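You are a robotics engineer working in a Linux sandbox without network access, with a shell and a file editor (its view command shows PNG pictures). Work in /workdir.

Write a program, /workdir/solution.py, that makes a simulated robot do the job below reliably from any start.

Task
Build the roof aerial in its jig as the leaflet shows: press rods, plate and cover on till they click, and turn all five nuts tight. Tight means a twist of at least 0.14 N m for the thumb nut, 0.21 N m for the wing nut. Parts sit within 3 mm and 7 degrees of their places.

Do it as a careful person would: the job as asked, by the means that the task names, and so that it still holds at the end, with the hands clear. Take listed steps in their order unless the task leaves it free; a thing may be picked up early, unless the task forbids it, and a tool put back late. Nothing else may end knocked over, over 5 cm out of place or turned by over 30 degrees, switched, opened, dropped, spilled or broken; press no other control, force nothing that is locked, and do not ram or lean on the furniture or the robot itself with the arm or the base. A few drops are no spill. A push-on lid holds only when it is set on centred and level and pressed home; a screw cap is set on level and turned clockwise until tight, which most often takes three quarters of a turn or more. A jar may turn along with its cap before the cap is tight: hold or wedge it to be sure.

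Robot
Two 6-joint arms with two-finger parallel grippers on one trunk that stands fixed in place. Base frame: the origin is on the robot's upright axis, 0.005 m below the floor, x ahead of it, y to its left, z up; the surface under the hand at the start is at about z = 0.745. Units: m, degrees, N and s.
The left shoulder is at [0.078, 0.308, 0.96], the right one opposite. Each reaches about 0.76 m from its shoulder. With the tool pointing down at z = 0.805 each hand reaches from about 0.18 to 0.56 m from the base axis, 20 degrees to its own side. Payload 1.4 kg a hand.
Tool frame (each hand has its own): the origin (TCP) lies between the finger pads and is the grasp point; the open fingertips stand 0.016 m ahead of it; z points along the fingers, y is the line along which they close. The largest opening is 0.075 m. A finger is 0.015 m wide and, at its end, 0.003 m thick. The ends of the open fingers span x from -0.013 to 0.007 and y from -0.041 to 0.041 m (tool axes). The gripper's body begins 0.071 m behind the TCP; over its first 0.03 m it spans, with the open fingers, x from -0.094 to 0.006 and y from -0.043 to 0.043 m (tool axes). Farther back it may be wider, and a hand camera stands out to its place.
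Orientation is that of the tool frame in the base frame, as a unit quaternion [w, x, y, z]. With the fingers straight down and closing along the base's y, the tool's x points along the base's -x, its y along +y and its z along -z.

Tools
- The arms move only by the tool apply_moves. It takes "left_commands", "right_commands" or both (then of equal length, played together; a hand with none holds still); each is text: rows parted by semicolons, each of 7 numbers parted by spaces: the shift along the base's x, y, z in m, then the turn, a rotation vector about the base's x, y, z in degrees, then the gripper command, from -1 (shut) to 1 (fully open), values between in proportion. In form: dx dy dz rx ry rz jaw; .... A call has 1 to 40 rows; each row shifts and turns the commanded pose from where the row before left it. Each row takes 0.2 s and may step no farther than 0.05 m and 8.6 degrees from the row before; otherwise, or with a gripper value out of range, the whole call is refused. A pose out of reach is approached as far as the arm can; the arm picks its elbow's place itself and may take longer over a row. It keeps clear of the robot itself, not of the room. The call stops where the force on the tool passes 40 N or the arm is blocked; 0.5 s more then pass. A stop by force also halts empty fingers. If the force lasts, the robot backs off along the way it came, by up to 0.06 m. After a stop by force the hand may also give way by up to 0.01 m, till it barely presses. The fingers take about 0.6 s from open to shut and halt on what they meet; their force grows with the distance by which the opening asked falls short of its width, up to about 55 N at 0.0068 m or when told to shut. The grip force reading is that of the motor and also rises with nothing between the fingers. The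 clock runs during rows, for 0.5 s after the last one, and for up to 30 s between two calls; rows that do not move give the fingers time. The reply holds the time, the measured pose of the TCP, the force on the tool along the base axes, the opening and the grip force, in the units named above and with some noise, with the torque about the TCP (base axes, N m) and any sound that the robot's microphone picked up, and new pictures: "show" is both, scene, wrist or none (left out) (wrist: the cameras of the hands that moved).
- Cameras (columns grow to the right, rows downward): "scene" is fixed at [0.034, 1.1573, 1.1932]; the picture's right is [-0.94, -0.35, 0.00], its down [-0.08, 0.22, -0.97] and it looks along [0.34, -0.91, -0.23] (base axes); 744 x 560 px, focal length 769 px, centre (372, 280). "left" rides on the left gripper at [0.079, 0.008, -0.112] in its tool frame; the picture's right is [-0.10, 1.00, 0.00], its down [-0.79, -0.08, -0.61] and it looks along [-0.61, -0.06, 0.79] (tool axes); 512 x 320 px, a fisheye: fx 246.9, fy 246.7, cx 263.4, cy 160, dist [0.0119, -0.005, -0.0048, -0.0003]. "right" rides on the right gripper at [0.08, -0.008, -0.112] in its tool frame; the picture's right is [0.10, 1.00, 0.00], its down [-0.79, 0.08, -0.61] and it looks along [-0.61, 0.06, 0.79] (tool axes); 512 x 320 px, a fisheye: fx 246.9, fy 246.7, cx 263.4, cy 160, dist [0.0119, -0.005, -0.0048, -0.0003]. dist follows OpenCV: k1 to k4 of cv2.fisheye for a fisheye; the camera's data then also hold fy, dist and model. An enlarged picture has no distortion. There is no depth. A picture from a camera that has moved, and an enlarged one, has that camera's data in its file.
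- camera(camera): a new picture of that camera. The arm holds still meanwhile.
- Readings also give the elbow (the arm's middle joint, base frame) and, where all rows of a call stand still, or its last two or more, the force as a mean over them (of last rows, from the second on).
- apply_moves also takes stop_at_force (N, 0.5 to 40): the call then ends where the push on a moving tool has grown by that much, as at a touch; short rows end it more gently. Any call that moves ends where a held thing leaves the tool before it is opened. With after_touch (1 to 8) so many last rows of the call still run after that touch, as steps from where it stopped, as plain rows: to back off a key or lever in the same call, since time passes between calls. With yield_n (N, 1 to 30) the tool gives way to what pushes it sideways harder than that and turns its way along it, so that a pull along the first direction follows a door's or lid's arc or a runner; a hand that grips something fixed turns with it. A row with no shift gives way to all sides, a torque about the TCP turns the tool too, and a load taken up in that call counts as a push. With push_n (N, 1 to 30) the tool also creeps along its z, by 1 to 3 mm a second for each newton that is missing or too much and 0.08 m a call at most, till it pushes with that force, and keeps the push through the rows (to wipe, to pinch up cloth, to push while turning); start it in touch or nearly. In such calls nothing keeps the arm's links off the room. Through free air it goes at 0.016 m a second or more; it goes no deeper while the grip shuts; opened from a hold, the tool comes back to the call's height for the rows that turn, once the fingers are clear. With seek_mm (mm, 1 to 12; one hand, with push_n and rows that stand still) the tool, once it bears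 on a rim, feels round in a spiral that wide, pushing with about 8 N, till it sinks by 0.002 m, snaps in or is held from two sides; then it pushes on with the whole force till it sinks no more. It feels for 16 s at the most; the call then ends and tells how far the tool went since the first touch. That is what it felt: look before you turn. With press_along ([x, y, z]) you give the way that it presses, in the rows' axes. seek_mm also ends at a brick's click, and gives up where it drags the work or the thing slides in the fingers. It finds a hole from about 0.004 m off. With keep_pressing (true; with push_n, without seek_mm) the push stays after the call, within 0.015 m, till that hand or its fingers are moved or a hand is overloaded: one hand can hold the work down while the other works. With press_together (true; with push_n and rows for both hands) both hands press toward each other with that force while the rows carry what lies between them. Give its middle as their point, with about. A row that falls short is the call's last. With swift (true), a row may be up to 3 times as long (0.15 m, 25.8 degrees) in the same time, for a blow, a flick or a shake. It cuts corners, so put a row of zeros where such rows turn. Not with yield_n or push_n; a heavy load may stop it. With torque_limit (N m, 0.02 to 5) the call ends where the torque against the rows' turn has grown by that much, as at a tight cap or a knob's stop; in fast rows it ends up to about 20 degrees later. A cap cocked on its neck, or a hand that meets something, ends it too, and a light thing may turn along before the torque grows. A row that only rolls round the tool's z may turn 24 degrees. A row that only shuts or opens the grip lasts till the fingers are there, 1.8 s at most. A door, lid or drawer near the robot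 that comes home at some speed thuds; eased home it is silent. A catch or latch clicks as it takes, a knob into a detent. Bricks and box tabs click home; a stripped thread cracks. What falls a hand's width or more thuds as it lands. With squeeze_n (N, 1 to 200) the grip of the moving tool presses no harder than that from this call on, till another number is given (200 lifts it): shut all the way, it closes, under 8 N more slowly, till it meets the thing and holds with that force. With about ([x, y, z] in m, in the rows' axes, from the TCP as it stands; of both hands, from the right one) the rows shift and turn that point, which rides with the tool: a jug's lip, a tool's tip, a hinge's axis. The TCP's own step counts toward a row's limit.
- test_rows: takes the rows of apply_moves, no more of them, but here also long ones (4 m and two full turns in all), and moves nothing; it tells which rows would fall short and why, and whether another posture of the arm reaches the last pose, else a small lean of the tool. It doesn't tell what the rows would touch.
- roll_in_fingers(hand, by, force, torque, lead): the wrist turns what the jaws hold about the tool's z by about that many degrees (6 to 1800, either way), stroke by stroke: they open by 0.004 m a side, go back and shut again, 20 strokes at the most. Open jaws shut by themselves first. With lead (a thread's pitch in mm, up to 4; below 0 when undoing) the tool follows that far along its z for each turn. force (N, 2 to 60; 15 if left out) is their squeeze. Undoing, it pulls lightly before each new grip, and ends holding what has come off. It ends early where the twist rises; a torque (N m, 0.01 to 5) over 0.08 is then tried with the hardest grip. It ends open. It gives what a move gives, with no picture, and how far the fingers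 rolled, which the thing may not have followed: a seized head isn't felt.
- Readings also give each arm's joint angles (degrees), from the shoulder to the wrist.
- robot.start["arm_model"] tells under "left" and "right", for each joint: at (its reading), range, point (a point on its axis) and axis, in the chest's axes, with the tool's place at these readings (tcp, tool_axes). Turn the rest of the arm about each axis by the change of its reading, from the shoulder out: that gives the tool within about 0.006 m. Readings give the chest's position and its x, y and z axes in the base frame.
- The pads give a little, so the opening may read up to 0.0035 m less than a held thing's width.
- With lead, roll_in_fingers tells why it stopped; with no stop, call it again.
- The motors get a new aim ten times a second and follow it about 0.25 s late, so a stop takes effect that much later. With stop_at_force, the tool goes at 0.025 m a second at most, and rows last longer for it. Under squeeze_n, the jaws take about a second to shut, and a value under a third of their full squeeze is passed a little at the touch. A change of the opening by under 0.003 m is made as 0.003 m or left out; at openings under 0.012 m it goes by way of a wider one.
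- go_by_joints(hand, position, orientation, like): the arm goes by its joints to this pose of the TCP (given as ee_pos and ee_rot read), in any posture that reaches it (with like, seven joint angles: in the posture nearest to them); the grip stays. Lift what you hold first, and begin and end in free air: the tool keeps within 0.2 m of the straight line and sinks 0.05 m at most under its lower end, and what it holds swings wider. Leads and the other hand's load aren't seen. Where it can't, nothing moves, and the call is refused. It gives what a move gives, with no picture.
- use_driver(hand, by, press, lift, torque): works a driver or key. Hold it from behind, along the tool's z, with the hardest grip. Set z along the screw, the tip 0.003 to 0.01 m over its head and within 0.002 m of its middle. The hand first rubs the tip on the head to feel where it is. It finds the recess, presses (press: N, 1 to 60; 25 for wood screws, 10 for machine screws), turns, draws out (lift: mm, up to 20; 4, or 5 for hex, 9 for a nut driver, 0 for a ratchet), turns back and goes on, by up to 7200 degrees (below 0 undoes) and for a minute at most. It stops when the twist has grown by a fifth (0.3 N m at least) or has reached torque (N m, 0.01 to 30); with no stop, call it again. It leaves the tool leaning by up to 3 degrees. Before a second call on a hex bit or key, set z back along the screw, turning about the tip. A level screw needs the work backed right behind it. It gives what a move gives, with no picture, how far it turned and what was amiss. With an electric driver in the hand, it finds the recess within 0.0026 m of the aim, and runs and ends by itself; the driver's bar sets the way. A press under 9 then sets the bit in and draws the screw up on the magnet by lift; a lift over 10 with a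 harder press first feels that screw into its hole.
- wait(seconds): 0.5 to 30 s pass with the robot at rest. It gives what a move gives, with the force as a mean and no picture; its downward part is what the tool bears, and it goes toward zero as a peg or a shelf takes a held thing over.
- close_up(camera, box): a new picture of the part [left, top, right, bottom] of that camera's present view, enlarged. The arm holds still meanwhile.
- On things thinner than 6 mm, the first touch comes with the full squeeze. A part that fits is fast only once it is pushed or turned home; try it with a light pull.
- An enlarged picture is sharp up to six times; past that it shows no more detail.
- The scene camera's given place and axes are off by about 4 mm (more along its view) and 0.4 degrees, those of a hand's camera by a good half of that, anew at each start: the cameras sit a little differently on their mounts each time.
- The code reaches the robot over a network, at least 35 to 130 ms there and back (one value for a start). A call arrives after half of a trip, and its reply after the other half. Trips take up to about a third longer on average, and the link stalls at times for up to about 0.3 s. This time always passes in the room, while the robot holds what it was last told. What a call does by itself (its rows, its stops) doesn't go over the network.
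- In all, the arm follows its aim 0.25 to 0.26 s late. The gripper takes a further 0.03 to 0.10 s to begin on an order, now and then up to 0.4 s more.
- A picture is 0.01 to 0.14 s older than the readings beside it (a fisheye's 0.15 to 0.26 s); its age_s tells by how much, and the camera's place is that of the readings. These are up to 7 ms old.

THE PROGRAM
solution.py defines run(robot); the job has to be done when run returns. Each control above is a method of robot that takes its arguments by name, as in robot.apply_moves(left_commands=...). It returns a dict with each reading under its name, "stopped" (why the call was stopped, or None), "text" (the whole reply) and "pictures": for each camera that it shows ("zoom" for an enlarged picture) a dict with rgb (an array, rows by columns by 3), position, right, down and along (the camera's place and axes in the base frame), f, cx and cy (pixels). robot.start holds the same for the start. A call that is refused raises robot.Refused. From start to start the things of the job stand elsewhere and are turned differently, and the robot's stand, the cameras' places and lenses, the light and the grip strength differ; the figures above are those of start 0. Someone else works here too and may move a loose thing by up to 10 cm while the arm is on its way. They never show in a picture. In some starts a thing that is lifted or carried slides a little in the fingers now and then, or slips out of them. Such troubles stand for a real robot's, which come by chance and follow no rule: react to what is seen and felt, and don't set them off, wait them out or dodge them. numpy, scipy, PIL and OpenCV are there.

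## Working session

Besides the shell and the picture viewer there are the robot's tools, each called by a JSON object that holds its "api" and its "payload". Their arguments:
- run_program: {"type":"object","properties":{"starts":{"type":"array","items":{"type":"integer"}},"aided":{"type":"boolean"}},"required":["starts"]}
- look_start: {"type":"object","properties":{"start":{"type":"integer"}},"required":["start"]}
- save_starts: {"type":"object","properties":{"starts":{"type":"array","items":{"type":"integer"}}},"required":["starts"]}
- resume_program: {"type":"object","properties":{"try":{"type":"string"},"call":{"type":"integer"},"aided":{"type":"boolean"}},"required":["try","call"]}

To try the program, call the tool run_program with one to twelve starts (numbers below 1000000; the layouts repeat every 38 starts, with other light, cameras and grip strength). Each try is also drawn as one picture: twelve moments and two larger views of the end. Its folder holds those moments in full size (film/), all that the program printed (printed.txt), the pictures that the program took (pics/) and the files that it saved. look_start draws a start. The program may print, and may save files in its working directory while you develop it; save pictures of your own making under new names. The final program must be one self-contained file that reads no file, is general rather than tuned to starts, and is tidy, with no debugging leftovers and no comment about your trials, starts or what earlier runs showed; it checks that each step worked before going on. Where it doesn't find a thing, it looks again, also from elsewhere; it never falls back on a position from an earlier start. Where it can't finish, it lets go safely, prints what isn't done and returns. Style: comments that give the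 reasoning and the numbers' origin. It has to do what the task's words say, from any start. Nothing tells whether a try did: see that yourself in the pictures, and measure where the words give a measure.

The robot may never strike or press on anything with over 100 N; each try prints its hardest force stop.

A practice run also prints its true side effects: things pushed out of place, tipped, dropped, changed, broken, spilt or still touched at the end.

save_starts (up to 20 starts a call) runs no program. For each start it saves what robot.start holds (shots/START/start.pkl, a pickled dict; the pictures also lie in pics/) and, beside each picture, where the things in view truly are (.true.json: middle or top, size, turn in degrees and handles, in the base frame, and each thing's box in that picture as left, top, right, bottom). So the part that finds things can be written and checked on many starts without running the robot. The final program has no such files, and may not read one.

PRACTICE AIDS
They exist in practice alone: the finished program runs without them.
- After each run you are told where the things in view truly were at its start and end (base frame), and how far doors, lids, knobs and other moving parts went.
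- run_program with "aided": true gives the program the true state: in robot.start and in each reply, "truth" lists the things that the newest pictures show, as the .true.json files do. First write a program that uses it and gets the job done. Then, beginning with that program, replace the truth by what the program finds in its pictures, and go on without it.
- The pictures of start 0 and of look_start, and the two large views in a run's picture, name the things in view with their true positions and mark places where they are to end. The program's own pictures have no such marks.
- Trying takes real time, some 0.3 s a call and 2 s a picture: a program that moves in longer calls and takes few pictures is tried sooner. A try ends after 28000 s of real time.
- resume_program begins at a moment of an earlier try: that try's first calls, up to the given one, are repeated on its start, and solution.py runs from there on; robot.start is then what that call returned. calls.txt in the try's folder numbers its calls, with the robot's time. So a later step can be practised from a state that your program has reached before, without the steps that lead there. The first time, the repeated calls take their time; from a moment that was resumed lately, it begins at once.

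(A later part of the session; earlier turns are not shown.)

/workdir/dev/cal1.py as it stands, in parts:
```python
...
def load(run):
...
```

```bash
cd /workdir; cat dev/lib0.py; cat solution.py
```

```text
import numpy as np, pickle, time, os
from scipy.spatial.transform import Rotation as Rot
def quat2R(q): return Rot.from_quat([q[1],q[2],q[3],q[0]]).as_matrix()
def Rx(a): return Rot.from_euler('x',a,degrees=True).as_matrix()
def Ry(a): return Rot.from_euler('y',a,degrees=True).as_matrix()
def Rz(a): return Rot.from_euler('z',a,degrees=True).as_matrix()
DOWN=np.diag([-1.,1,-1])
def toolR(yaw=0,lean=0,roll=0):
    return Rz(yaw)@Rx(roll)@Ry(-lean)@DOWN
class Bot:
    def __init__(s,robot):
        s.r=robot; s.last=robot.start; s.log=[('start',{},robot.start)]; s.jaw={'left':1,'right':1}
        s.cmd={h:s.pose(h) for h in('left','right')}
    def pose(s,h): return np.array(s.last[h+'_ee_pos']),quat2R(s.last[h+'_ee_rot'])
    def call(s,name,**k):
        t=time.time(); r=getattr(s.r,name)(**k); r['wall']=time.time()-t
        s.log.append((name,k,r))
        if 'left_ee_pos' in r or 'right_ee_pos' in r: s.last={**s.last,**r}
        return r
    def move(s,h,p,R,jaw=None,step=0.03,hold=0,**k):
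        p=np.array(p,float); p0,R0=s.cmd[h]
        if jaw is not None: s.jaw[h]=jaw
        d=p-p0; w=Rot.from_matrix(R@R0.T).as_rotvec(degrees=True)
        n=int(max(1,np.ceil(np.linalg.norm(d)/step),np.ceil(np.linalg.norm(w)/7)))
        row=' '.join('%.5f'%v for v in [*(d/n),*(w/n),s.jaw[h]])
        r=s.call('apply_moves',**{h+'_commands':';'.join([row]*n+['0 0 0 0 0 0 %.4f'%s.jaw[h]]*hold)},**k)
        s.cmd[h]=(p,R); r['cmd']=(h,p,R)
        p1,R1=s.pose(h)
        print(len(s.log)-1,h,'t',r['time_s'],'wall %.1f'%r['wall'],'err',((p1-p)*1000).round(1),Rot.from_matrix(R1@R.T).as_rotvec(degrees=True).round(1),'F',r[h+'_wrist_force'],r[h+'_ft_torque'],'gap',r[h+'_finger_gap'],r[h+'_grasp_force'],r['stopped'])
        return r
    def save(s,name='log.pkl'):
        out=[]
        for n,k,r in s.log:
            r=dict(r); r['pictures']={c:{a:b for a,b in p.items() if a!='rgb'} for c,p in r.get('pictures',{}).items()}
            out.append((n,k,r))
        pickle.dump(out,open(name,'wb'))

SHOULDER={'left':np.array([0.06,0.3,0.96]),'right':np.array([0.06,-0.3,0.96])}
SIGN={'left':np.array([-1,1,1,1,1,1]),'right':np.array([1,1,1,1,-1,-1])}
L0,L1,L2,L3,L4,L5=0.02,0.264,np.hypot(.245,.06),0.074,0.1663,0.044
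A2=np.degrees(np.arctan2(.06,.245))
def jread(r,h):
    a=np.array(r[h+'_joint angles'])[[0,1,3,4,5,6]]-[0,0,0,0,90,0]
    return a*SIGN[h]
def fk(h,q,frames=False):
    R1=Rz(q[0]); p1=SHOULDER[h]; p2=p1+R1@[L0,0,0]
    R2=R1@Ry(q[1]); p3=p2+R2@[0,0,L1]
    R3=R2@Ry(q[2]); p4=p3+R3@[-.06,0,.245]
    R4=R3@Ry(q[3]); p5=p4+R4@[0,0,L3]
    R5=R4@Rx(-q[4]); R6=R5@Rz(-q[5]); p=p5+R6@[L5,0,L4]
    if frames: return p,R6,[p1,p2,p3,p4,p5,p5],[R1[:,2],R2[:,1],R3[:,1],R4[:,1],-R5[:,0],-R6[:,2]]
    return p,R6
def ik(h,p,R):
    w=p-R@[L5,0,L4]-SHOULDER[h]
    q0=np.degrees(np.arctan2(w[1],w[0]))
    a,b,c=Rot.from_matrix(Ry(-135)@Rz(-q0)@R).as_euler('YXZ',degrees=True); a+=135
    r=np.hypot(w[0],w[1])-L0-L3*np.sin(np.radians(a)); z=w[2]-L3*np.cos(np.radians(a))
    ce=(r*r+z*z-L1*L1-L2*L2)/(2*L1*L2)
    if abs(ce)>1: return None
    e=np.arccos(ce); q1=np.degrees(np.arctan2(r,z)-np.arctan2(L2*np.sin(e),L1+L2*np.cos(e)))
    q2=np.degrees(e)+A2
    return np.array([q0,q1,q2,a-q1-q2,-b,-c])
LO=np.array([-140,-85,5,-86,-86,-115]);HI=np.array([140,115,160,86,86,115])
CAMP={'left':np.array([0.08044,0.00836,-0.1115]),'right':np.array([0.07865,-0.00827,-0.11297])}
def _o(m): u,s,v=np.linalg.svd(np.array(m).T); return u@v
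CAMR={'left':_o([[-.0975,.99523,0],[-.7871,-.0771,-.612],[-.6091,-.0597,.79086]]),'right':_o([[.0975,.99523,0],[-.7871,.0771,-.612],[-.6091,.0597,.79086]])}
KD=[0.0119,-0.005,-0.0048,-0.0003]
def fish(v):
    r=np.hypot(v[0],v[1])+1e-12; t=np.arctan2(r,v[2]); td=t*(1+sum(k*t**(2*i+2) for i,k in enumerate(KD)))
    return np.array([263.4+246.9*td*v[0]/r,160+246.7*td*v[1]/r])
def ok(h,p,R):
    q=ik(h,p,R); return q is not None and (q>LO).all() and (q<HI).all()
def zoom(b,h,P,size):
    p,R=b.pose(h); u=fish((R@CAMR[h]).T@(np.array(P)-p-R@CAMP[h]))
    u=np.clip(u,size/2,np.array([512,320])-size/2)
    return b.call('close_up',camera=h,box=[int(u[0]-size/2),int(u[1]-size/2),int(u[0]+size/2),int(u[1]+size/2)])
def viewpose(h,P,d,yaw,lean,roll=0,up=18):
    R=toolR(yaw,lean,roll); v=R@CAMR[h]@[0,-np.sin(np.radians(up)),np.cos(np.radians(up))]
    return np.array(P)-v*d-R@CAMP[h],R
def jigframe(truth):
    g=lambda n:[t for t in truth if t['name']==n][0]
    bal,dip=g('balun board'),g('dipole loop')
    d=np.array(bal['centre'])-np.array(dip['centre'])
    R=Rz(np.degrees(np.arctan2(d[1],d[0])-np.arctan2(0.582,0.135)))
    o=np.array(dip['centre'])-R@np.array([0,-0.342,0]); o[2]=bal['foot_top_z'][0]-.01
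    return o,R
import sys; sys.path.insert(0,'/workdir/dev')
from lib0 import *
def run(robot):
    sys.stdout=open('out.txt','w',buffering=1)
    b=Bot(robot); o,RJ=jigframe(robot.start['truth'])
    c=robot.start['pictures']['scene']
    def sz(P,w):
        d=np.array(P)-c['position']; z=d@c['along']; u=c['cx']+c['f']*(d@c['right'])/z; v=c['cy']+c['f']*(d@c['down'])/z
        s=max(w*c['f']/z,110)
        r=b.call('close_up',camera='scene',box=[int(u-s/2),max(0,int(v-s*.375)),int(u+s/2),int(v+s*.375)])
    b.move('right',[0.22,-0.45,1.02],toolR(-40,0))
    P=np.array([0.33,0.3,0.96]); d=P-c['position']; az=np.degrees(np.arctan2(d[1],d[0])); el=np.degrees(np.arctan2(-d[2],np.hypot(d[0],d[1])))
    for R in(toolR(az+90,0,el),toolR(az,-el,0)):
        for jaw in(1,-1):
            b.move('left',P,R,jaw=jaw,hold=3)
            sz(P+R@[-.02,0,-.1],.42); sz(P+R@[-.03,0,-.03],.16)
            b.call('close_up',camera='left',box=[150,90,380,290] if jaw>0 else [215,95,300,180])
    b.move('left',[0.26,0.47,0.98],toolR(20,0),jaw=1)
    for x,y in[(-.1,-.1),(-.1,-.2),(.08,-.1),(-.1,0)]:
        P=o+RJ@[x,y,0]; p,R=viewpose('right',P,.25,0,0); b.move('right',p,R)
        for u in(120,200,280):
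            for v in(0,70):
                r=b.call('close_up',camera='right',box=[u,v,u+100,v+100])
                for t in r['truth']:
                    if 'wing' in t['name'] or 'boom' in t['name']: print(len(b.log)-1,t)
    b.save()
```

```bash
cd /workdir; cat dev/pm.py; cat dev/D2.json; cat dev/cal3.py
```

```text
# parametric models for offline measuring
import os
for f in('10_geom','20_shape','30_view'): exec(open('/workdir/dev/src/%s.py'%f).read())
D=dict(bw=9,bz=46,bb=28,y0=-277,y1=285,cap=4,h0=277,dh=38,hp=-7,hr=3,hc=1,p0=-58,p1=-44,ph=4,s0=-142,s1=-193,s2=-261,sh0=19,sh1=27,sr=3,
 c0=221,c1=-143,cw=7,cx=24,cz=42,e0=291,e1=302,e2=-282,e3=-293,ex=15.5,ez=40,
 rw=8,rl=13.3,rin=9.3,rleg=12,rtop=26,rz=19,rr=4,cr=4.5,cl=8,len0=60,len1=68,len2=76,rb=1,
 pw=25,pl=46,pz=16,pb=12,ra=19,rb2=21.7,rlen=42,rh=21,ps=21,psr=2.5,psz=34,
 tr=11,tz=7,tc=7,th=2.6,tt=16, vw=25,vl=46,vz=30,
 sl=46,sw=12,sz=14,sn=13,sv=3,sh=34,shr=3.5, al=46,aw=12,az=3,an=14,ap=18,ahr=3.5,
 ul=31,uw=12,uz=3,uh=21,uhr=3,ucx=8,ucy=6,ucz=14, wr=11,wz=4,whr=3.5,
 dy=24,dy2=-24,dt0=12,dt1=40,dtw=8,dtz=3,dh2=21,dhr=3,dr=4,dz=7,dx=103,dx0=36,
 fw=13,f0=-35,f1=35,fz=12,fb=8,fh=22,fhr=3.5,fpw=8,fp0=-27,fp1=-15,fpz=112,fr=3,fr0=34,fr1=68,fr2=102,fry=-21,frl=135,fl1=-7,
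)
def stud(x,y,z0,z1,r): return [tube((x,y,z0),(x,y,z1-1.5),r,weight=.5),tube((x,y,z1-1.5),(x,y,z1),r,r-1,weight=.7)]
def jig(d):
    s=[box(d.bw,(d.y0,d.y1),(d.bb,d.bz)),box(d.bw,(d.y1,d.y1+d.cap),(d.bb,d.bz+.3),bevel=.5),box(d.bw,(d.y0-d.cap,d.y0),(d.bb,d.bz+.3),bevel=.5),
       box(d.bw,(d.p0,d.p1),(d.bz,d.bz+d.ph),bevel=.5),box(d.ex,(d.e0,d.e1),(0,d.ez),bevel=.3),box(d.ex,(d.e3,d.e2),(0,d.ez),bevel=.3)]
    for c in(d.c0,d.c1):
        s+=[box(9.5,(c-d.cw,c+d.cw),(0,d.bb))]+[box((g*9.5,g*d.cx),(c-d.cw,c+d.cw),(0,d.cz),bevel=.3) for g in(-1,1)]
    for y,h in((d.s0,d.sh0),(d.s1,d.sh1),(d.s2,d.sh1)): s+=stud(0,y,d.bz,d.bz+h,d.sr)
    return Shape(s,[hole((0,y,d.bz),d.hr,d.hc) for y in[d.h0-d.dh*k for k in range(7)]+[d.hp]],2.0)
def rod(k):
    def f(d):
        L=(d.len0,d.len1,d.len2)[k]
        s=[box(d.rw,d.rl,(d.rleg,d.rtop),bevel=d.rb),tube((0,-L+d.cl,d.rz),(0,L-d.cl,d.rz),d.rr,weight=.15)]
        for g in(-1,1): s+=[box(d.rw,(g*d.rin,g*d.rl),(0,d.rleg),bevel=.5),tube((0,g*(L-d.cl),d.rz),(0,g*L,d.rz),d.cr,bevel=.5)]
        return Shape(s)
    return f
def plate(d):
    s=[box(d.pw,d.pl,(d.pb,d.pz),bevel=.7)]
    for g in(-1,1): s+=[box((g*d.ra,g*d.rb2),d.rlen,(d.pz,d.rh),bevel=.7,weight=.4)]+stud(0,g*d.ps,d.pz,d.psz,d.psr)
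    return Shape(s)
def thumb(d): return Shape([tube((0,0,d.tz),(0,0,d.tt),d.tr,bevel=.7),tube((0,0,0),(0,0,d.tz),d.tc)],[hole((0,0,d.tt),d.th)])
def cover(d): return Shape([box(d.vw,d.vl,(0,d.vz),bevel=.7)])
def saddle(d): return Shape([Solid([(g*x,y,z) for x,z in[(0,0),(0,d.sv),(d.sn,d.sz),(d.sl,d.sz),(d.sl,0)] for y in(-d.sw,d.sw)]) for g in(-1,1)],[hole((g*d.sh,0,d.sz),d.shr,d.hc) for g in(-1,1)])
def strap(d): return Shape([Solid([(g*x,y,z) for x,z in[(0,d.ap-d.az),(0,d.ap),(d.an,d.az),(d.an,0)] for y in(-d.aw,d.aw)]) for g in(-1,1)]+[box((g*d.an,g*d.al),d.aw,(0,d.az)) for g in(-1,1)],[hole((g*d.sh,0,d.az),d.ahr,d.hc) for g in(-1,1)])
def balun(d): return Shape([box(d.uw,d.ul,(0,d.uz)),box(d.ucx,d.ucy,(d.uz,d.ucz),bevel=2,weight=.3)],[hole((0,g*d.uh,d.uz),d.uhr,d.hc) for g in(-1,1)])
def washer(d): return Shape([tube((0,0,0),(0,0,d.wz),d.wr)],[hole((0,0,d.wz),d.whr,d.hc)])
def dipole(d):
    s=[tube((-d.dy2,-d.dx,d.dz),(-d.dy2,d.dx,d.dz),d.dr,weight=.3)]
    for g in(-1,1):
        s+=[box((-d.dy-d.dtw,-d.dy+d.dtw),(g*d.dt0,g*d.dt1),(0,d.dtz)),tube((-d.dy,g*d.dx0,d.dz),(-d.dy,g*d.dx,d.dz),d.dr,weight=.3)]
        r=(d.dy-d.dy2)/2; c=-(d.dy+d.dy2)/2; P=[(c+r*np.cos(a),g*(d.dx+r*np.sin(a)),d.dz) for a in np.linspace(0,np.pi,7)]
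        s+=[tube(a,b,d.dr,weight=.3) for a,b in zip(P,P[1:])]
    return Shape(s,[hole((-d.dy,g*d.dh2,d.dtz),d.dhr,d.hc) for g in(-1,1)])
def refl(d):
    s=[box((d.f0,d.f1),d.fw,(d.fb,d.fz)),box((d.fp0,d.fp1),d.fpw,(d.fz,d.fpz),bevel=.7)]+[box((d.f0,d.fl1),(g*9.3,g*d.fw),(0,d.fb),weight=.3) for g in(-1,1)]+[tube((d.fry,-d.frl,z),(d.fry,d.frl,z),d.fr,weight=.3) for z in(d.fr0,d.fr1,d.fr2)]
    return Shape(s,[hole((d.fh,0,d.fz),d.fhr,d.hc)])
MAKE={'jig':jig,'short director rod':rod(0),'medium director rod':rod(1),'long director rod':rod(2),'terminal plate':plate,'thumb nut':thumb,'terminal cover':cover,'mast saddle':saddle,'mast strap':strap,'balun board':balun,'nylon washer':washer,'dipole loop':dipole,'reflector grid':refl}
from types import SimpleNamespace as NS
def shapes(D): return {k:f(NS(**D)) for k,f in MAKE.items()}
def finger(g,gap):
    return Solid([(x,g*(gap/2+y),z) for x0,x1,t,z in[(-13,7,3,16),(-94,8,30,-71)] for x in(x0,x1) for y in(0,t)])
def draw(pic,items,scale=1):
    im=cv2.resize(np.ascontiguousarray(pic.rgb[...,::-1]).astype(np.uint8),None,fx=scale,fy=scale,interpolation=cv2.INTER_CUBIC)
    for uv,c in items:
        for u in np.round((uv+.5)*scale-.5).astype(int):
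            if 0<=u[0]<im.shape[1] and 0<=u[1]<im.shape[0]: im[u[1]:u[1]+2,u[0]:u[0]+2]=c
    return im
D.update(nr=6.5,nz=8,nt=1.5,na=1.5,nb=17,nc=10,nd=17,ne=18.5,nf=12.5,ng=19,nh=8,nhr=3)
def wing(d): return Shape([tube((0,0,0),(0,0,d.nz),d.nr)]+[Solid([(g*x,y,z) for x,z in[(5,d.na),(d.nb,d.nc),(d.nd,d.ne),(d.nf,d.ng),(5,d.nh)] for y in(-d.nt,d.nt)]) for g in(-1,1)],[hole((0,0,d.nz),d.nhr,weight=1),hole((0,0,0),d.nhr,axis=-Z,weight=1)],1.)
MAKE['wing']=wing
{"bw": 9.173930059838646, "bz": 45.694890382606395, "bb": 27.983554364196632, "y0": -277.4741948499121, "y1": 288.6176706237311, "cap": 4.040463247264396, "h0": 279.58045142480347, "dh": 37.96411875323493, "hp": -4.138917037182219, "hr": 2.8757276162373526, "hc": 0.16847986613360502, "p0": -57.14417083827177, "p1": -43.37970460716809, "ph": 5.119192332945166, "s0": -142.18494637765008, "s1": -194.09662001671032, "s2": -262.06582528759765, "sh0": 19.199556757414275, "sh1": 28.26117623144079, "sr": 2.9328294012814418, "c0": 222.3592913412259, "c1": -142.16932197396181, "cw": 6.992791614306412, "cx": 24.032490772536132, "cz": 41.772473291485866, "e0": 293.34957848287684, "e1": 304.2549583179831, "e2": -282.02790261846087, "e3": -293.0554807817951, "ex": 16.016987186159273, "ez": 39.848639231521695, "rw": 8.013790810080687, "rl": 13.789092286162447, "rin": 9.266891148447197, "rleg": 11.978439364653903, "rtop": 26.028156865328313, "rz": 19.488034688654597, "rr": 3.838294029509573, "cr": 4.216811373269411, "cl": 7.718793010159251, "len0": 60.19186679725459, "len1": 68.1909257152852, "len2": 76.16132537679543, "rb": 1.0, "pw": 24.89259125804673, "pl": 45.858542812733596, "pz": 16.73697134197193, "pb": 11.961598016225976, "ra": 18.82058212503855, "rb2": 21.099401273562282, "rlen": 42.01099049529715, "rh": 22.368518839294502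, "ps": 21.010298346721473, "psr": 2.456094673984753, "psz": 33.99822792103516, "tr": 11.261027524553816, "tz": 6.921438961515949, "tc": 7.406906589786854, "th": 2.4265025226831285, "tt": 15.934277450611766, "vw": 25.096848125732542, "vl": 46.024118618178974, "vz": 29.727829532420703, "sl": 46.01427480842442, "sw": 12.092701987050088, "sz": 13.441866253845086, "sn": 13.96496784941703, "sv": 3.451501017455298, "sh": 33.98283129889818, "shr": 3.357670206367939, "al": 46.182563470446254, "aw": 12.392299147778889, "az": 2.523690035052236, "an": 15.295470551477163, "ap": 17.385170021075407, "ahr": 3.2895998158076716, "ul": 31.098780877725776, "uw": 12.220487406463436, "uz": 2.731319697231357, "uh": 20.968795219260674, "uhr": 2.9362209183795303, "ucx": 8.01498491302821, "ucy": 5.7193948842609945, "ucz": 14.364605248727262, "wr": 11.707353097608841, "wz": 3.862939618764522, "whr": 3.1990755316694153, "dy": 23.52451559551994, "dy2": -22.78740855338011, "dt0": 11.74055261730378, "dt1": 40.12715778105537, "dtw": 8.254844238618778, "dtz": 3.3709427500033056, "dh2": 21.004680351355997, "dhr": 2.9074842944515122, "dr": 3.0708613790167907, "dz": 6.444353940723563, "dx": 102.50743666456167, "dx0": 39.93186228391716, "fw": 13.86517925010454, "f0": -34.27096643919825, "f1": 35.823464600296795, "fz": 15.224995315021642, "fb": 11.468555137796905, "fh": 22.25157875514367, "fhr": 3.554634127157019, "fpw": 8.59421747753008, "fp0": -28.32268316133839, "fp1": -16.33728512918777, "fpz": 111.29416719559529, "fr": 2.223940818575868, "fr0": 36.42452159146149, "fr1": 70.48624125488294, "fr2": 104.62037626735884, "fry": -22.514349278215676, "frl": 134.77236105824062, "fl1": -4.117798883102931, "nr": 6.749899526792851, "nz": 9.359514908204309, "nt": 0.4466233489071063, "na": 0.5842027125881651, "nb":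 16.373602194138595, "nc": 9.150713361375477, "nd": 16.40262184200668, "ne": 18.961199864574684, "nf": 11.021464702351352, "ng": 18.919643338020208, "nh": 8.380726139265166, "nhr": 3.1194465952746415}from cal1 import *
from scipy.optimize import least_squares
def chain(h,q,geo=None):
    g=np.zeros((7,6)) if geo is None else geo
    T=shift(60,300 if h=='left' else -300,960); F=[]
    for i,(o,a) in enumerate([((0,0,0),Z),((20,0,0),Y),((0,0,264),Y),((-60,0,245),Y),((0,0,74),-X),((0,0,0),-Z)]):
        T=T@shift(*o)@nudge(g[i])@turn(a*q[i]); F.append((T,T[:3,:3]@a))
    return T@shift(44,0,166.3),F
def grav(F):
    m=[(1,1.3,(0,0,130)),(2,.9,(-50,0,120)),(3,.45,(0,0,55)),(4,.36,(0,0,0)),(5,.7,(0,0,70))]
    return np.array([sum(np.cross(at(F[k][0],c)-F[j][0][:3,3],[0,0,-9.8*w])@F[j][1] for k,w,c in m if k>=j) for j in range(6)])/1000
def readq(v):
    E=v['T0']@inv(mount(v['h'])); return lib0.ik(v['h'],E[:3,3]/1000,E[:3,:3])
if __name__=='__main__':
  for run in['../runs/004_start5','../runs/004_start10']:
    P,objs=pickle.load(open(run+'/cal2.pkl','rb'))
    for h in('left','right'):
        V=[v for v in P if v['h']==h and v['score']>.5 and np.linalg.eigvalsh(v['H'])[0]>2]
        for v in V: v['q']=readq(v); v['tau']=grav(chain(h,v['q'])[1])
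        print(run,h,len(V),'q-read',np.mean([v['q']-lib0.jread(v['read'],h) for v in V],0),np.std([v['q']-lib0.jread(v['read'],h) for v in V],0))
        for name,sd in dict(off=np.r_[[5]*6,[1e-4]*6,[5]*3,[1]*3,[1e-4]*6,[1e-6]*6],comp=np.r_[[5]*6,[1]*6,[5]*3,[1]*3,[1e-4]*6,[1e-6]*6],base=np.r_[[5]*6,[1]*6,[5]*3,[1]*3,[5]*3,[1]*3,[1e-6]*6],gain=np.r_[[5]*6,[1]*6,[5]*3,[1]*3,[5]*3,[1]*3,[.02]*6]).items():
            def err(x): return np.array([as_six(inv(shift(60,0,960)@nudge(x[18:24])@shift(-60,0,-960)@chain(h,v['q']*(1+x[24:30])+x[:6]+x[6:12]*v['tau'])[0]@mount(h)@nudge(x[12:18]))@v['T']) for v in V])
            Ls=[np.linalg.cholesky(np.linalg.inv(np.linalg.inv(v['H'])+np.diag([.2]*3+[.05]*3)**2)).T for v in V]
            s=least_squares(lambda x:np.r_[np.concatenate([L@e for L,e in zip(Ls,err(x*sd))]),x],np.zeros(30),loss='soft_l1'); x=s.x*sd
            e=err(x)@carry(mount(h)).T
            print(' ',name,'rms@tcp',np.sqrt((e**2).mean(0)),'off',x[:6],'comp',x[6:12],'cam',x[12:18],*(('base',x[18:24]) if name=='base' else (x[24:]*100,) if name=='gain' else ()))
```

View /workdir/start0/pics/000_scene.png

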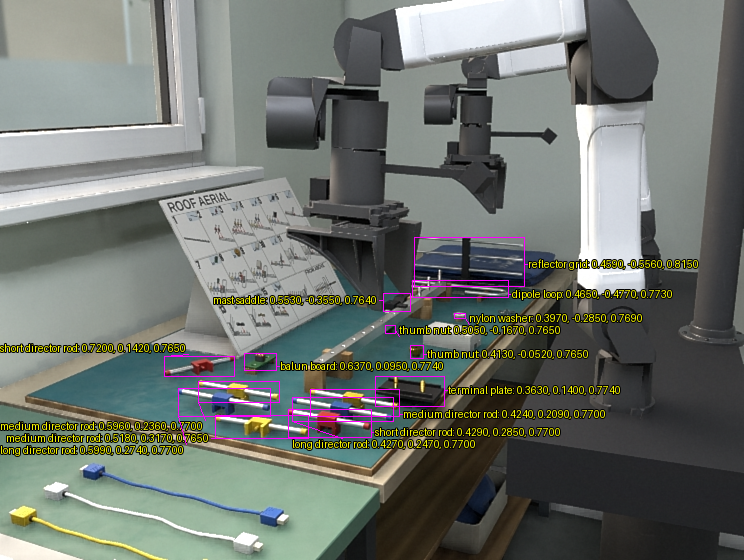

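```bash
cd /workdir; ls runs/003_start0 runs/003_start0/pics | head -80; ls runs/002_start0/pics | head -40; cat dev/mont.py
```

```text
runs/003_start0:
calls.txt
film
film.png
log.pkl
pics
printed.txt
solution.py

runs/003_start0/pics:
000_left.json
000_left.png
000_right.json
000_right.png
000_scene.json
000_scene.png
001_left.json
001_left.png
002_right.json
002_right.png
003_right.json
003_right.png
004_zoom.json
004_zoom.png
005_zoom.json
005_zoom.png
006_zoom.json
006_zoom.png
007_zoom.json
007_zoom.png
008_zoom.json
008_zoom.png
009_zoom.json
009_zoom.png
010_zoom.json
010_zoom.png
011_zoom.json
011_zoom.png
012_zoom.json
012_zoom.png
013_right.json
013_right.png
015_right.json
015_right.png
000_left.json
000_left.png
000_right.json
000_right.png
000_scene.json
000_scene.png
001_zoom.json
001_zoom.png
002_zoom.json
002_zoom.png
003_zoom.json
003_zoom.png
004_zoom.json
004_zoom.png
005_zoom.json
005_zoom.png
006_zoom.json
006_zoom.png
007_zoom.json
007_zoom.png
008_zoom.json
008_zoom.png
009_zoom.json
009_zoom.png
010_zoom.json
010_zoom.png
011_zoom.json
011_zoom.png
012_zoom.json
012_zoom.png
import sys,os
from PIL import Image, ImageDraw
def mont(files,cols,scale=1.0,out='/workdir/dev/m.png'):
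    ims=[Image.open(f).convert('RGB') for f in files]
    ims=[i.resize((int(i.width*scale),int(i.height*scale)),Image.LANCZOS) for i in ims]
    w=max(i.width for i in ims);h=max(i.height for i in ims)
    W=Image.new('RGB',(w*cols,h*((len(ims)+cols-1)//cols)))
    for k,i in enumerate(ims):
        ImageDraw.Draw(i).text((2,2),os.path.basename(files[k])[:-4],fill=(255,0,255))
        W.paste(i,((k%cols)*w,(k//cols)*h))
    W.save(out)
if __name__=='__main__': mont(sys.argv[3:],int(sys.argv[1]),float(sys.argv[2]))
```

```bash
cd /workdir; python3 dev/mont.py 3 0.9 runs/003_start0/pics/00[4-9]_zoom.png runs/003_start0/pics/01[0-2]_zoom.png; cp dev/m.png dev/a.png; ls runs/004_start5/pics | wc -l; python3 dev/mont.py 6 0.5 $(ls runs/004_start5/pics/*zoom.png | head -24)
```

```text
366
```

View /workdir/dev/a.png

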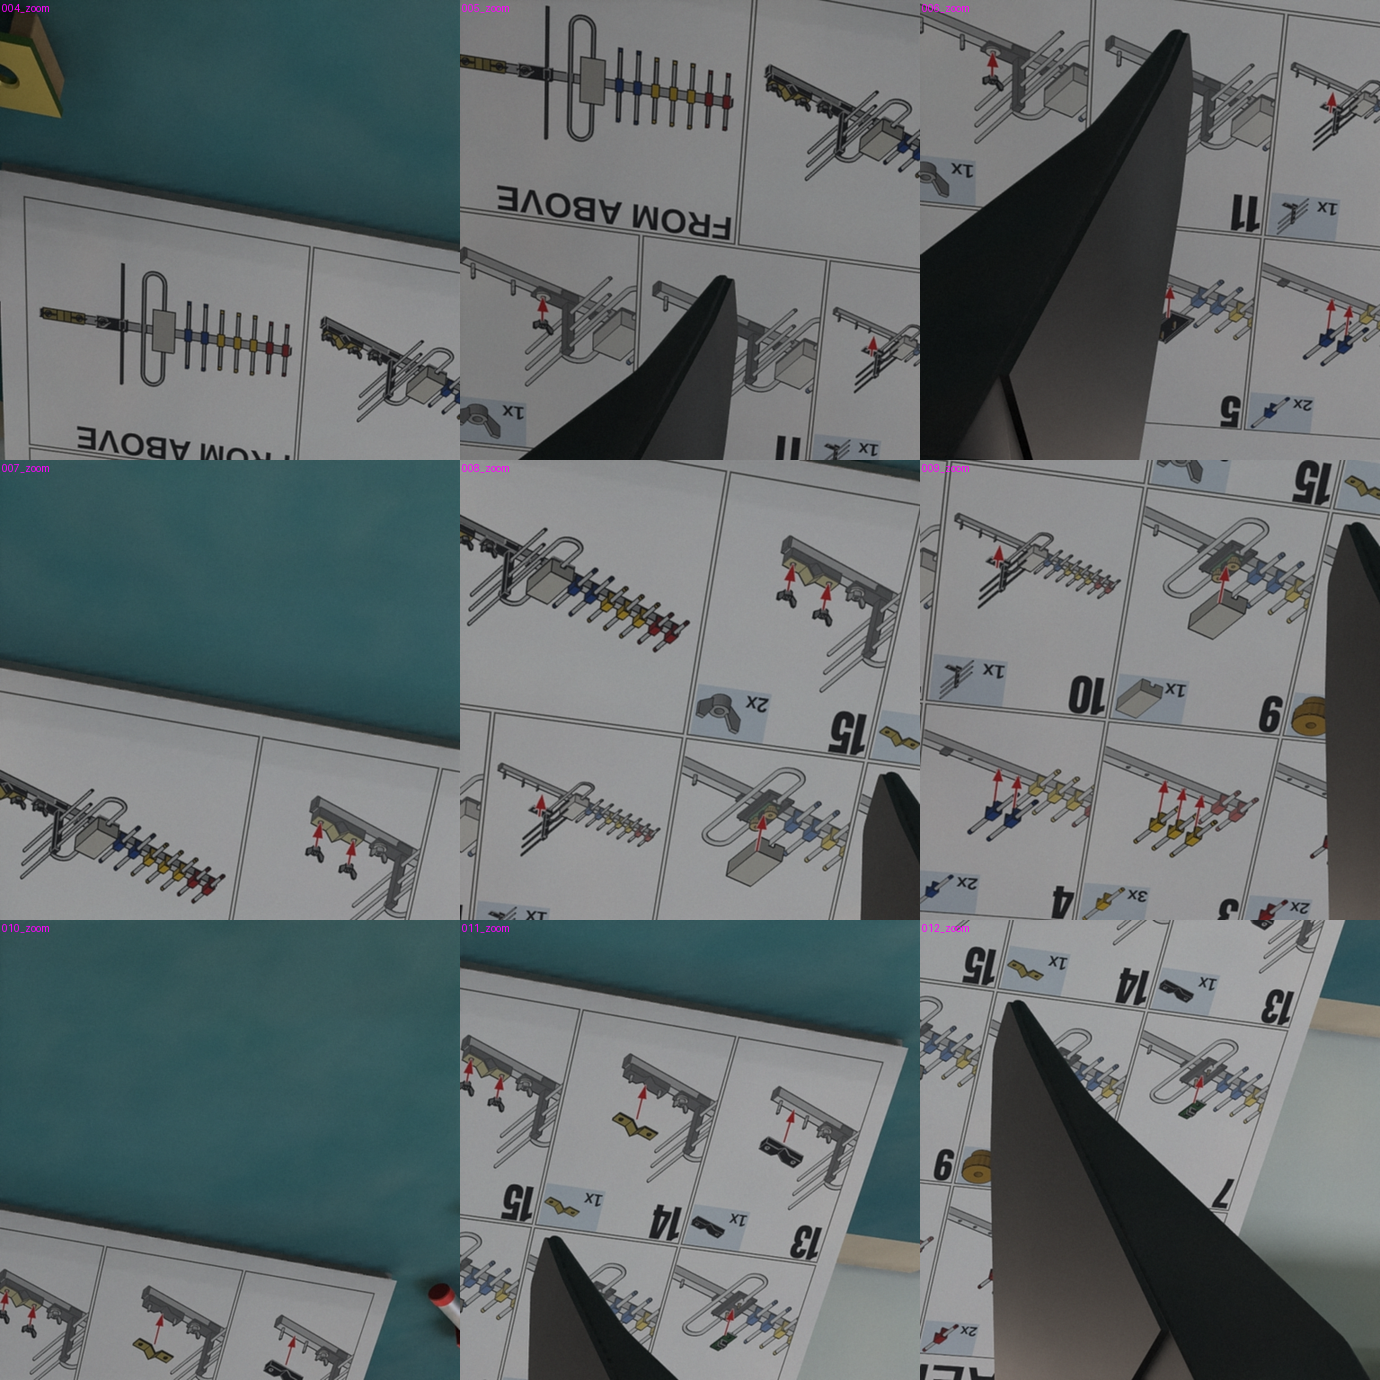

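View /workdir/dev/m.png

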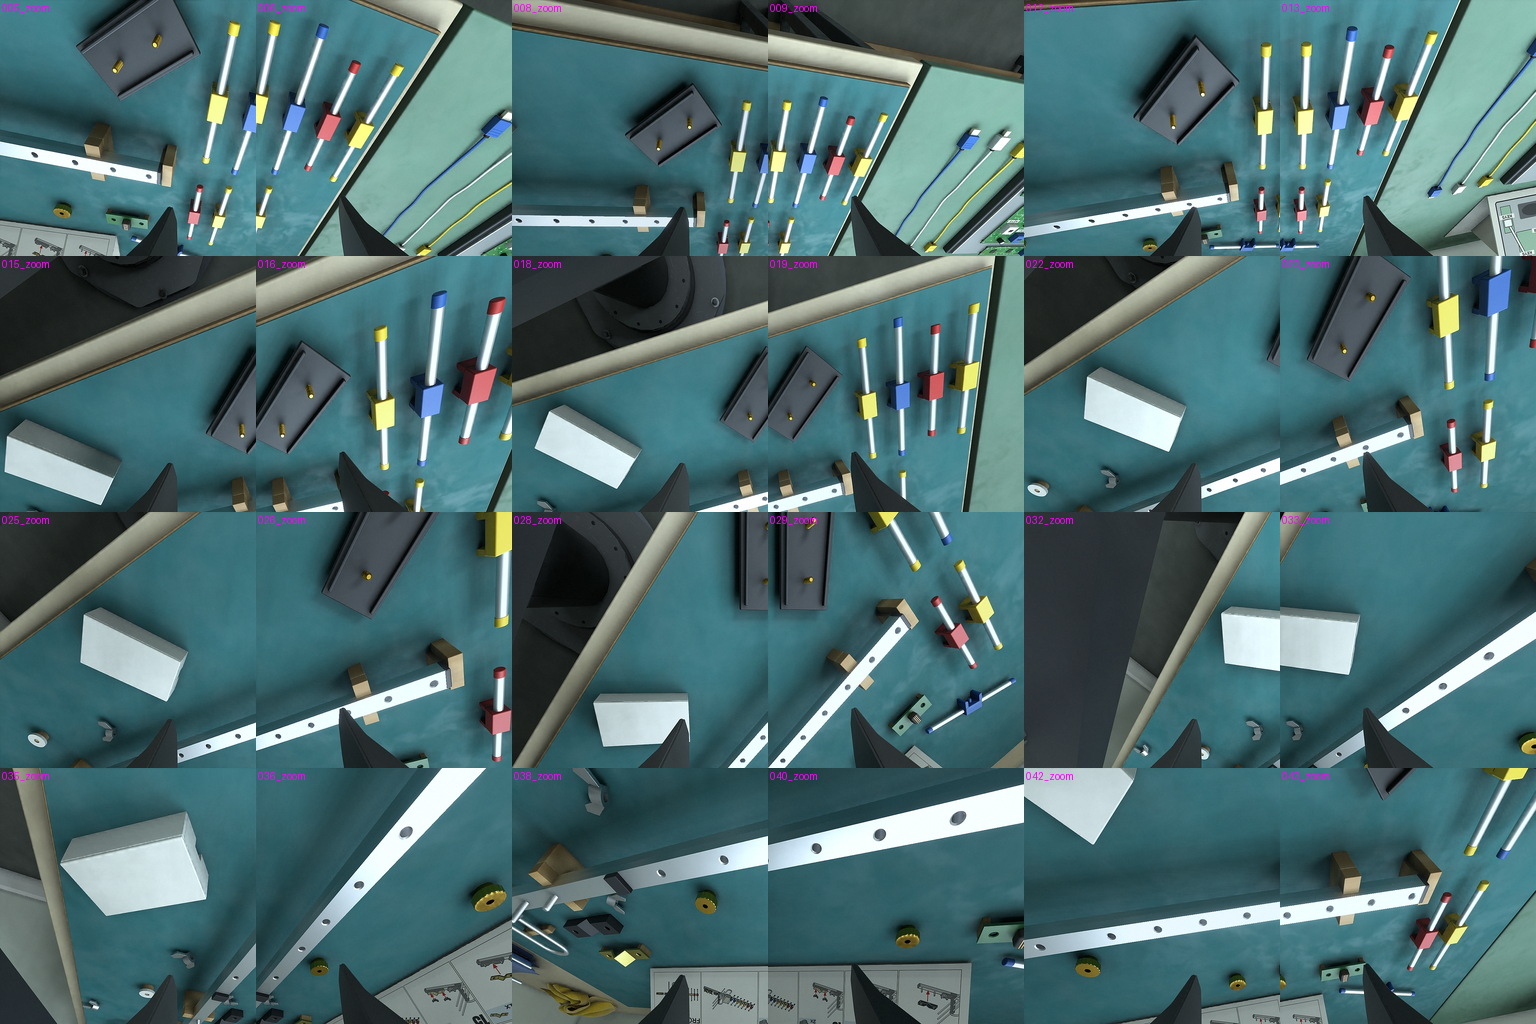

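```bash
cd /workdir; cat dev/cal1.py; echo ------; cat dev/cal4.py; echo ------; cat dev/cal5.py; echo -----; cat dev/lay2.py
```

```text
from pm import *
import lib0,pickle,glob,sys,time
np.set_printoptions(suppress=True,linewidth=200,precision=2)
def camT(c):
    u,s,vt=np.linalg.svd(np.array([c['right'],c['down'],c['along']]).T); T=np.eye(4); T[:3,:3]=u@vt; T[:3,3]=np.array(c['position'])*1000; return T
def load(run):
    L=pickle.load(open(run+'/log.pkl','rb')); fs=sorted(glob.glob(run+'/pics/*_zoom.png')); k=0; P={}; TR={}
    for i,(n,a,r) in enumerate(L):
        for t in r.get('truth',[]): TR[(t['name'],tuple(np.round(t.get('centre',[0]),2)))]=t
        if 'left_ee_pos' in r: last=r; li=i
        if n=='close_up':
            c=dict(r['pictures']['zoom']); c['file']=fs[k]; k+=1
            P.setdefault(li,dict(h=a['camera'],read=last,pics=[],T=camT(c),T0=camT(c)))['pics'].append(c)
    o,RJ=lib0.jigframe(L[0][2]['truth']); J=np.eye(4); J[:3,:3]=RJ; J[:3,3]=o*1000
    objs=[['jig',J]]
    for t in TR.values():
        if t['name'] in MAKE and t['tilt']==0: objs.append([t['name'],shift(t['centre'][0]*1000,t['centre'][1]*1000,t['foot_top_z'][0]*1000)@turn(Z*t['yaw'])])
        else: print(t)
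    return list(P.values()),objs
def getpic(c): return Picture({**c,'rgb':cv2.imread(c['file'])[...,::-1]})
FING=Shape([finger(g,75) for g in(-1,1)])
def mount(h):
    T=np.eye(4); T[:3,:3]=lib0.CAMR[h]; T[:3,3]=lib0.CAMP[h]*1000; return T
def visible(pic,C,h,objs,S,border=3):
    out=[]
    for i,(n,T) in enumerate(objs):
        M=inv(C)@T
        if not pic.shows(at(M,S[n].cloud),border).any(): continue
        p,t,w=S[n].outline(inv(M)[:3,3]); k=pic.shows(at(M,p),border)
        if h!='scene': k&=~FING.hides(at(mount(h)@M,p),mount(h)[:3,3],4)
        p,t,w=p[k],t[k],w[k]
        for j,(n2,T2) in enumerate(objs):
            if j!=i and len(p):
                k=~S[n2].hides(at(inv(T2)@T,p),(inv(T2)@C)[:3,3],1); p,t,w=p[k],t[k],w[k]
        if len(p): out.append((i,p,t,w))
    return out
def soft(off,cl,pred,sig):
    r=off-pred[:,None]; g=cl*np.exp(-.5*(r/sig)**2); tot=g.sum(1)
    return (g*r).sum(1)/(tot+1e-9),tot/(tot+.15)
def refine(pics,C,h,objs,S,sigs=(8,4,2,1.2)):
    for sig in sigs:
        A=[]
        for pic in pics:
            for i,p,t,w in visible(pic,C,h,objs,S):
                M=inv(C)@objs[i][1]; uv,n,J=pic.trace(M,p,t); off,cl=pic.edges_near(uv,n,int(3*sig+2))
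                A.append((-J@carry(inv(M)),off,cl,w))
        if not A: return C,0,np.zeros((6,6))
        J,off,cl,w=[np.concatenate(a) for a in zip(*A)]; d=np.zeros(6)
        for it in range(8):
            r,g=soft(off,cl,J@d,sig); W=w*g/sig**2/10; H=J.T@(J*W[:,None]); Pm=np.diag([1/25]*3+[1/2]*3)
            d+=np.linalg.solve(H+Pm,J.T@(W*r)-Pm@d)
        C=C@nudge(d)
    return C,(w*g).sum()/w.sum(),H
if __name__=='__main__':
    run=sys.argv[1]; P,objs=load(run); S=shapes(D); ims=[]
    for v in P:
        pics=[getpic(c) for c in v['pics']]; h=v['h']; cands=[]
        for pic in pics:
            for roll in(-4.5,-3,-1.5,0,1.5,3,4.5):
                C=v['T0']@turn(Z*roll); A=[(*pic.trace(inv(C)@objs[i][1],p,t)[:2],w) for i,p,t,w in visible(pic,C,h,objs,S,-20)]
                if not A: continue
                uv,n,w=[np.concatenate(a) for a in zip(*A)]
                sc=pic.shift_scores(uv,n,w,8,10); k=np.unravel_index(sc.argmax(),sc.shape); c=(uv*w[:,None]).sum(0)/w.sum()
                a,b=pic.rays(c),pic.rays(c+(np.array(k[::-1])-10)*8)
                cands.append((sc.max(),C@turn(np.cross(b,a)/RAD)))
        cands.sort(key=lambda a:-a[0])
        res=[refine(pics,C,h,objs,S) for s,C in cands[:3]] or [(v['T0'],0,0)]
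        v['T'],v['score'],v['H']=max(res,key=lambda a:a[1])
        E=v['T']@inv(mount(h)); E0=v['T0']@inv(mount(h))
        print(h,round(v['score'],2),E[:3,3]-E0[:3,3],rotvec(inv(E0)@E),lib0.jread(v['read'],h),flush=True)
        pic=pics[0]; ims.append(draw(pic,[(pic.pixels(at(inv(v['T'])@objs[i][1],p)),(255,0,255)) for i,p,t,w in visible(pic,v['T'],h,objs,S)]))
    pickle.dump((P,objs),open(run+'/cal.pkl','wb'))
    ims=ims[::5]; cv2.imwrite('a.png',np.vstack([np.hstack(ims[i:i+4]) for i in(0,4,8)]))
------
from cal3 import *
for run in['../runs/004_start5','../runs/004_start10']:
    P,objs=pickle.load(open(run+'/cal2.pkl','rb'))
    for h in('left','right'):
        V=[v for v in P if v['h']==h]
        for v in V: v['q']=readq(v); v['tau']=grav(chain(h,v['q'])[1])
        for a,v in zip(V,V[1:]):
            # direction of the last bit of travel
            E0,E1=a['T0']@inv(mount(h)),v['T0']@inv(mount(h)); w=rotvec(E1@inv(E0)); s=np.zeros(6); qp=a['q']
            for t in np.linspace(0,1,40):
                q=lib0.ik(h,(E0[:3,3]*(1-t)+E1[:3,3]*t)/1000,(turn(w*t)@E0)[:3,:3])
                if q is not None: s=np.clip(s+(q-qp)/.7,-1,1); qp=q
            v['s']=s
        V=[v for v in V[1:] if v['score']>.5 and np.linalg.eigvalsh(v['H'])[0]>4]
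        sd=np.r_[[5]*6,[1]*6,[5]*3,[1]*3,[5]*3,[1]*3,[.2]*6,.3,.3]
        def err(x): return np.array([as_six(inv(shift(60,0,960)@nudge(x[18:24])@shift(-60,0,-960)@chain(h,v['q']+x[24:30]*v['s']+x[:6]+x[6:12]*v['tau']+np.r_[0,0,0,0,x[30]*np.tanh(v['tau'][4]/.03),0])[0]@mount(h)@nudge(x[12:18]))@v['T']) for v in V])
        Ls=[np.linalg.cholesky(np.linalg.inv(np.linalg.inv(v['H'])+np.diag([.2]*3+[.03]*3)**2)).T for v in V]
        s=least_squares(lambda x:np.r_[np.concatenate([L@e for L,e in zip(Ls,err(x*sd))]),x],np.zeros(len(sd)),loss='soft_l1'); x=s.x*sd
        e=err(x)@carry(mount(h)).T
        print(h,len(V),'mad@tcp',1.48*np.median(abs(e),0),'off',x[:6],'comp',x[7:11],'\n   cam',x[12:18],'base',x[18:24],'lash',x[24:31])
print(np.c_[e,[v['s'][[0,4,5]] for v in V],[v['tau'][3:5] for v in V]])
------
from cal2 import *
import cal2
D.update(json.load(open('D.json'))); D.update(hc=0.8,hr=2.8,pb=12,az=3,uz=3,fb=10,fr=2.5,ra=19,rb2=21.5)
S=shapes(D)
runs=['../runs/004_start5','../runs/004_start10']
data=[pickle.load(open(r+'/cal2.pkl','rb')) for r in runs]
for (P,objs),seeds in zip(data,[[('wing',47,-120),('wing',-48,-38),('wing',-160,-243),('terminal cover',-110,60)],[('wing',52,-70),('wing',-150,-97),('terminal cover',-118,82)]]):
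    J=objs[0][1]
    for n,x,y in seeds:
        cand=[(unit(v['T'][:3,3]-at(J,[x,y,0]))[2],v,c) for v in P if v['score']>.5 for c in v['pics'] if (lambda L,Q:L.shows(Q,70) and L.pixels(Q)[1]<340)(Lens({**c,'rgb':np.zeros((512,512))}),at(inv(v['T'])@J,[x,y,5.]))]
        _,v,c=max(cand,key=lambda a:a[0]); pic=getpic(c); best=[]
        for yaw in range(0,360,6):
            T=J@shift(x,y,0)@turn(Z*yaw)@(shift(0,0,6)@turn(X*100)@shift(0,0,-10) if n=='wing' else np.eye(4)); M=inv(v['T'])@T
            p,t,w=S[n].outline(inv(M)[:3,3]); uv,nn,_=pic.trace(M,p,t); sc=pic.shift_scores(uv,nn,w/w.sum(),2,20); k=np.unravel_index(sc.argmax(),sc.shape)
            r=v['T'][:3,:3]@pic.rays(pic.pixels(M[:3,3])+(np.array(k[::-1])-20)*2); T[:3,3]=v['T'][:3,3]+r*(T[2,3]-v['T'][2,3])/r[2]; best.append((sc.max(),T))
        sc,T=max(best,key=lambda a:a[0]); print(n,sc); objs.append([n,T])
# drop samples with a close parallel neighbour
old=cal2.visible
def vis2(pic,C,h,objs,S,border=3):
    out=[]
    for i,p,t,w in old(pic,C,h,objs,S,border):
        uv,n,_=pic.trace(inv(C)@objs[i][1],p,t); d=uv[None]-uv[:,None]; a=abs((d*n[:,None]).sum(2))
        crowd=((a>.7)&(a<3.5)&(norm(d,axis=2)<6)&(abs(n@n.T)>.95)).any(1)
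        out.append((i,p,t,w*np.where(crowd,.02,1)))
    return out
ba(data,D,(3,2),('dh','hc','pb','az','uz','fb','fr','ra','rb2','nt'))
cal2.visible=vis2
ba(data,D,(1.3,1,.8,.8),('dh',))
json.dump(D,open('D2.json','w'))
for r,d in zip(runs,data):
    pickle.dump(d,open(r+'/cal5.pkl','wb'))
    for n,T in d[1]:
        T=inv(d[1][0][1])@T
        if n=='wing': print(n,T[:3,3],T[2,:3],np.sort(at(T,wing(NS(**D)).corners)[:,2])[:3])
-----
import json,glob,sys,pickle,numpy as np,collections
allv=collections.defaultdict(list)
for s in range(20):
    seen={}
    for f in sorted(glob.glob(f'shots/{s}/pics/*.true.json')):
        for t in json.load(open(f))['things']:
            seen[(t['name'],tuple(t.get('centre',t.get('top',[]))))]=t
    st=pickle.load(open(f'shots/{s}/start.pkl','rb'))
    g=lambda n:[t for t in seen.values() if t['name']==n]
    sad=g('mast saddle')[0]; bal=g('balun board')[0]; dip=g('dipole loop')[0]
    d=np.array(bal['centre'])-np.array(dip['centre'])
    a=np.arctan2(d[1],d[0])-np.arctan2(0.582,0.137)
    R=np.array([[np.cos(a),-np.sin(a)],[np.sin(a),np.cos(a)]])
    o=np.array(dip['centre'][:2])-R@np.array([-0.003,-0.342])
    z=sad['foot_top_z'][0]
    print(s,'origin',o.round(3),'z',z,'yaw',round(np.degrees(a),1),'cam',st['pictures']['scene']['position'].round(2),round(st['pictures']['scene']['f']),'L',np.round(st['left_ee_pos'],2),'R',np.round(st['right_ee_pos'],2),round(st['pictures']['left']['f'],1),st['pictures']['left']['cx'],st['pictures']['right']['cx'])
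    for t in seen.values():
        p=R.T@(np.array(t['centre'][:2])-o)
        allv[t['name']].append((s,int(round(p[0]*1000)),int(round(p[1]*1000)),int(round((t['foot_top_z'][0]-z)*1000)),int(round(t['yaw']-np.degrees(a))),t['tilt']))
        allv[t['name']+' size']=t['size']
for k,v in sorted(allv.items()):
    if k.endswith('size'): print(k,v); continue
    if 'rod' in k:
        print(k,'upright',collections.Counter((round(x[1],-1),round(x[2],-1)) for x in v if x[5]==0)); print('   lying',[x for x in v if x[5]!=0])
    elif np.std([x[1] for x in v])<3: print(k,np.mean([x[1:] for x in v],0).round(1),np.std([x[1:] for x in v],0).round(1))
    else: print(k,v)
```

```bash
cd /workdir; python3 - <<'E'
import pickle
L=pickle.load(open('runs/006_start16/log.pkl','rb'))
print(L[1][2]['text']); print(L[1][2].keys())
print(L[0][2]['text'][:3000])
E
```

```text
time_s: 2.9
left_ee_pos: [0.2548, 0.0968, 1.0033]
left_ee_rot: [0.0, 0.002, 1.0, -0.006]
left_wrist_force: [-0.3, -0.1, 0.0]
left_ft_torque: [-0.01, -0.04, 0.04]
left_finger_gap: 0.0749
left_grasp_force: 0.0
left_joint angles: [40.1, 8.8, 0.0, 89.8, 80.9, 89.5, 39.9]
left_elbow: [0.1062, 0.2609, 1.221]
right_ee_pos: [0.2202, -0.4505, 1.0185]
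right_ee_rot: [0.001, 0.342, 0.94, -0.003]
right_wrist_force: [-0.7, 2.4, -2.3]
right_ft_torque: [-0.03, 0.02, -0.05]
right_finger_gap: 0.0749
right_grasp_force: 0.0
right_joint angles: [-42.5, -1.5, 0.0, 97.3, 84.0, 90.3, -2.5]
right_elbow: [0.07, -0.3091, 1.224]
right joints allow a turn about the tool's z of: [130.0, -120.0]
chest position: [0.0001, -0.0002, 0.9602]
chest axes: [[1.0, -0.0001, 0.0], [0.0001, 1.0, 0.0], [0.0, 0.0, 1.0]]
dict_keys(['stopped', 'text', 'time_s', 'left_ee_pos', 'left_ee_rot', 'left_wrist_force', 'left_ft_torque', 'left_finger_gap', 'left_grasp_force', 'left_joint angles', 'left_elbow', 'right_ee_pos', 'right_ee_rot', 'right_wrist_force', 'right_ft_torque', 'right_finger_gap', 'right_grasp_force', 'right_joint angles', 'right_elbow', "right joints allow a turn about the tool's z of", 'chest position', 'chest axes', 'truth', 'pictures', 'wall', 'cmd'])
time_s: 0.0
left_ee_pos: [0.2547, 0.0968, 1.0033]
left_ee_rot: [0.0, 0.002, 1.0, -0.006]
left_wrist_force: [0.1, 0.0, -0.5]
left_ft_torque: [0.02, 0.01, -0.02]
left_finger_gap: 0.0749
left_grasp_force: 0.1
left_joint angles: [40.2, 8.8, 0.0, 89.8, 80.9, 89.5, 39.9]
left_elbow: [0.1062, 0.2609, 1.221]
right_ee_pos: [0.3072, -0.1346, 1.0022]
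right_ee_rot: [0.005, -0.002, 1.0, -0.003]
right_wrist_force: [-1.3, -0.8, 0.2]
right_ft_torque: [0.01, 0.0, -0.04]
right_finger_gap: 0.0749
right_grasp_force: 0.0
right_joint angles: [29.9, 13.7, 0.0, 84.1, 81.9, 90.5, 29.6]
right_elbow: [0.1319, -0.259, 1.2159]
chest position: [0.0001, -0.0002, 0.9602]
chest axes: [[1.0, 0.0, 0.0], [0.0, 1.0, 0.0], [0.0, 0.0, 1.0]]
```

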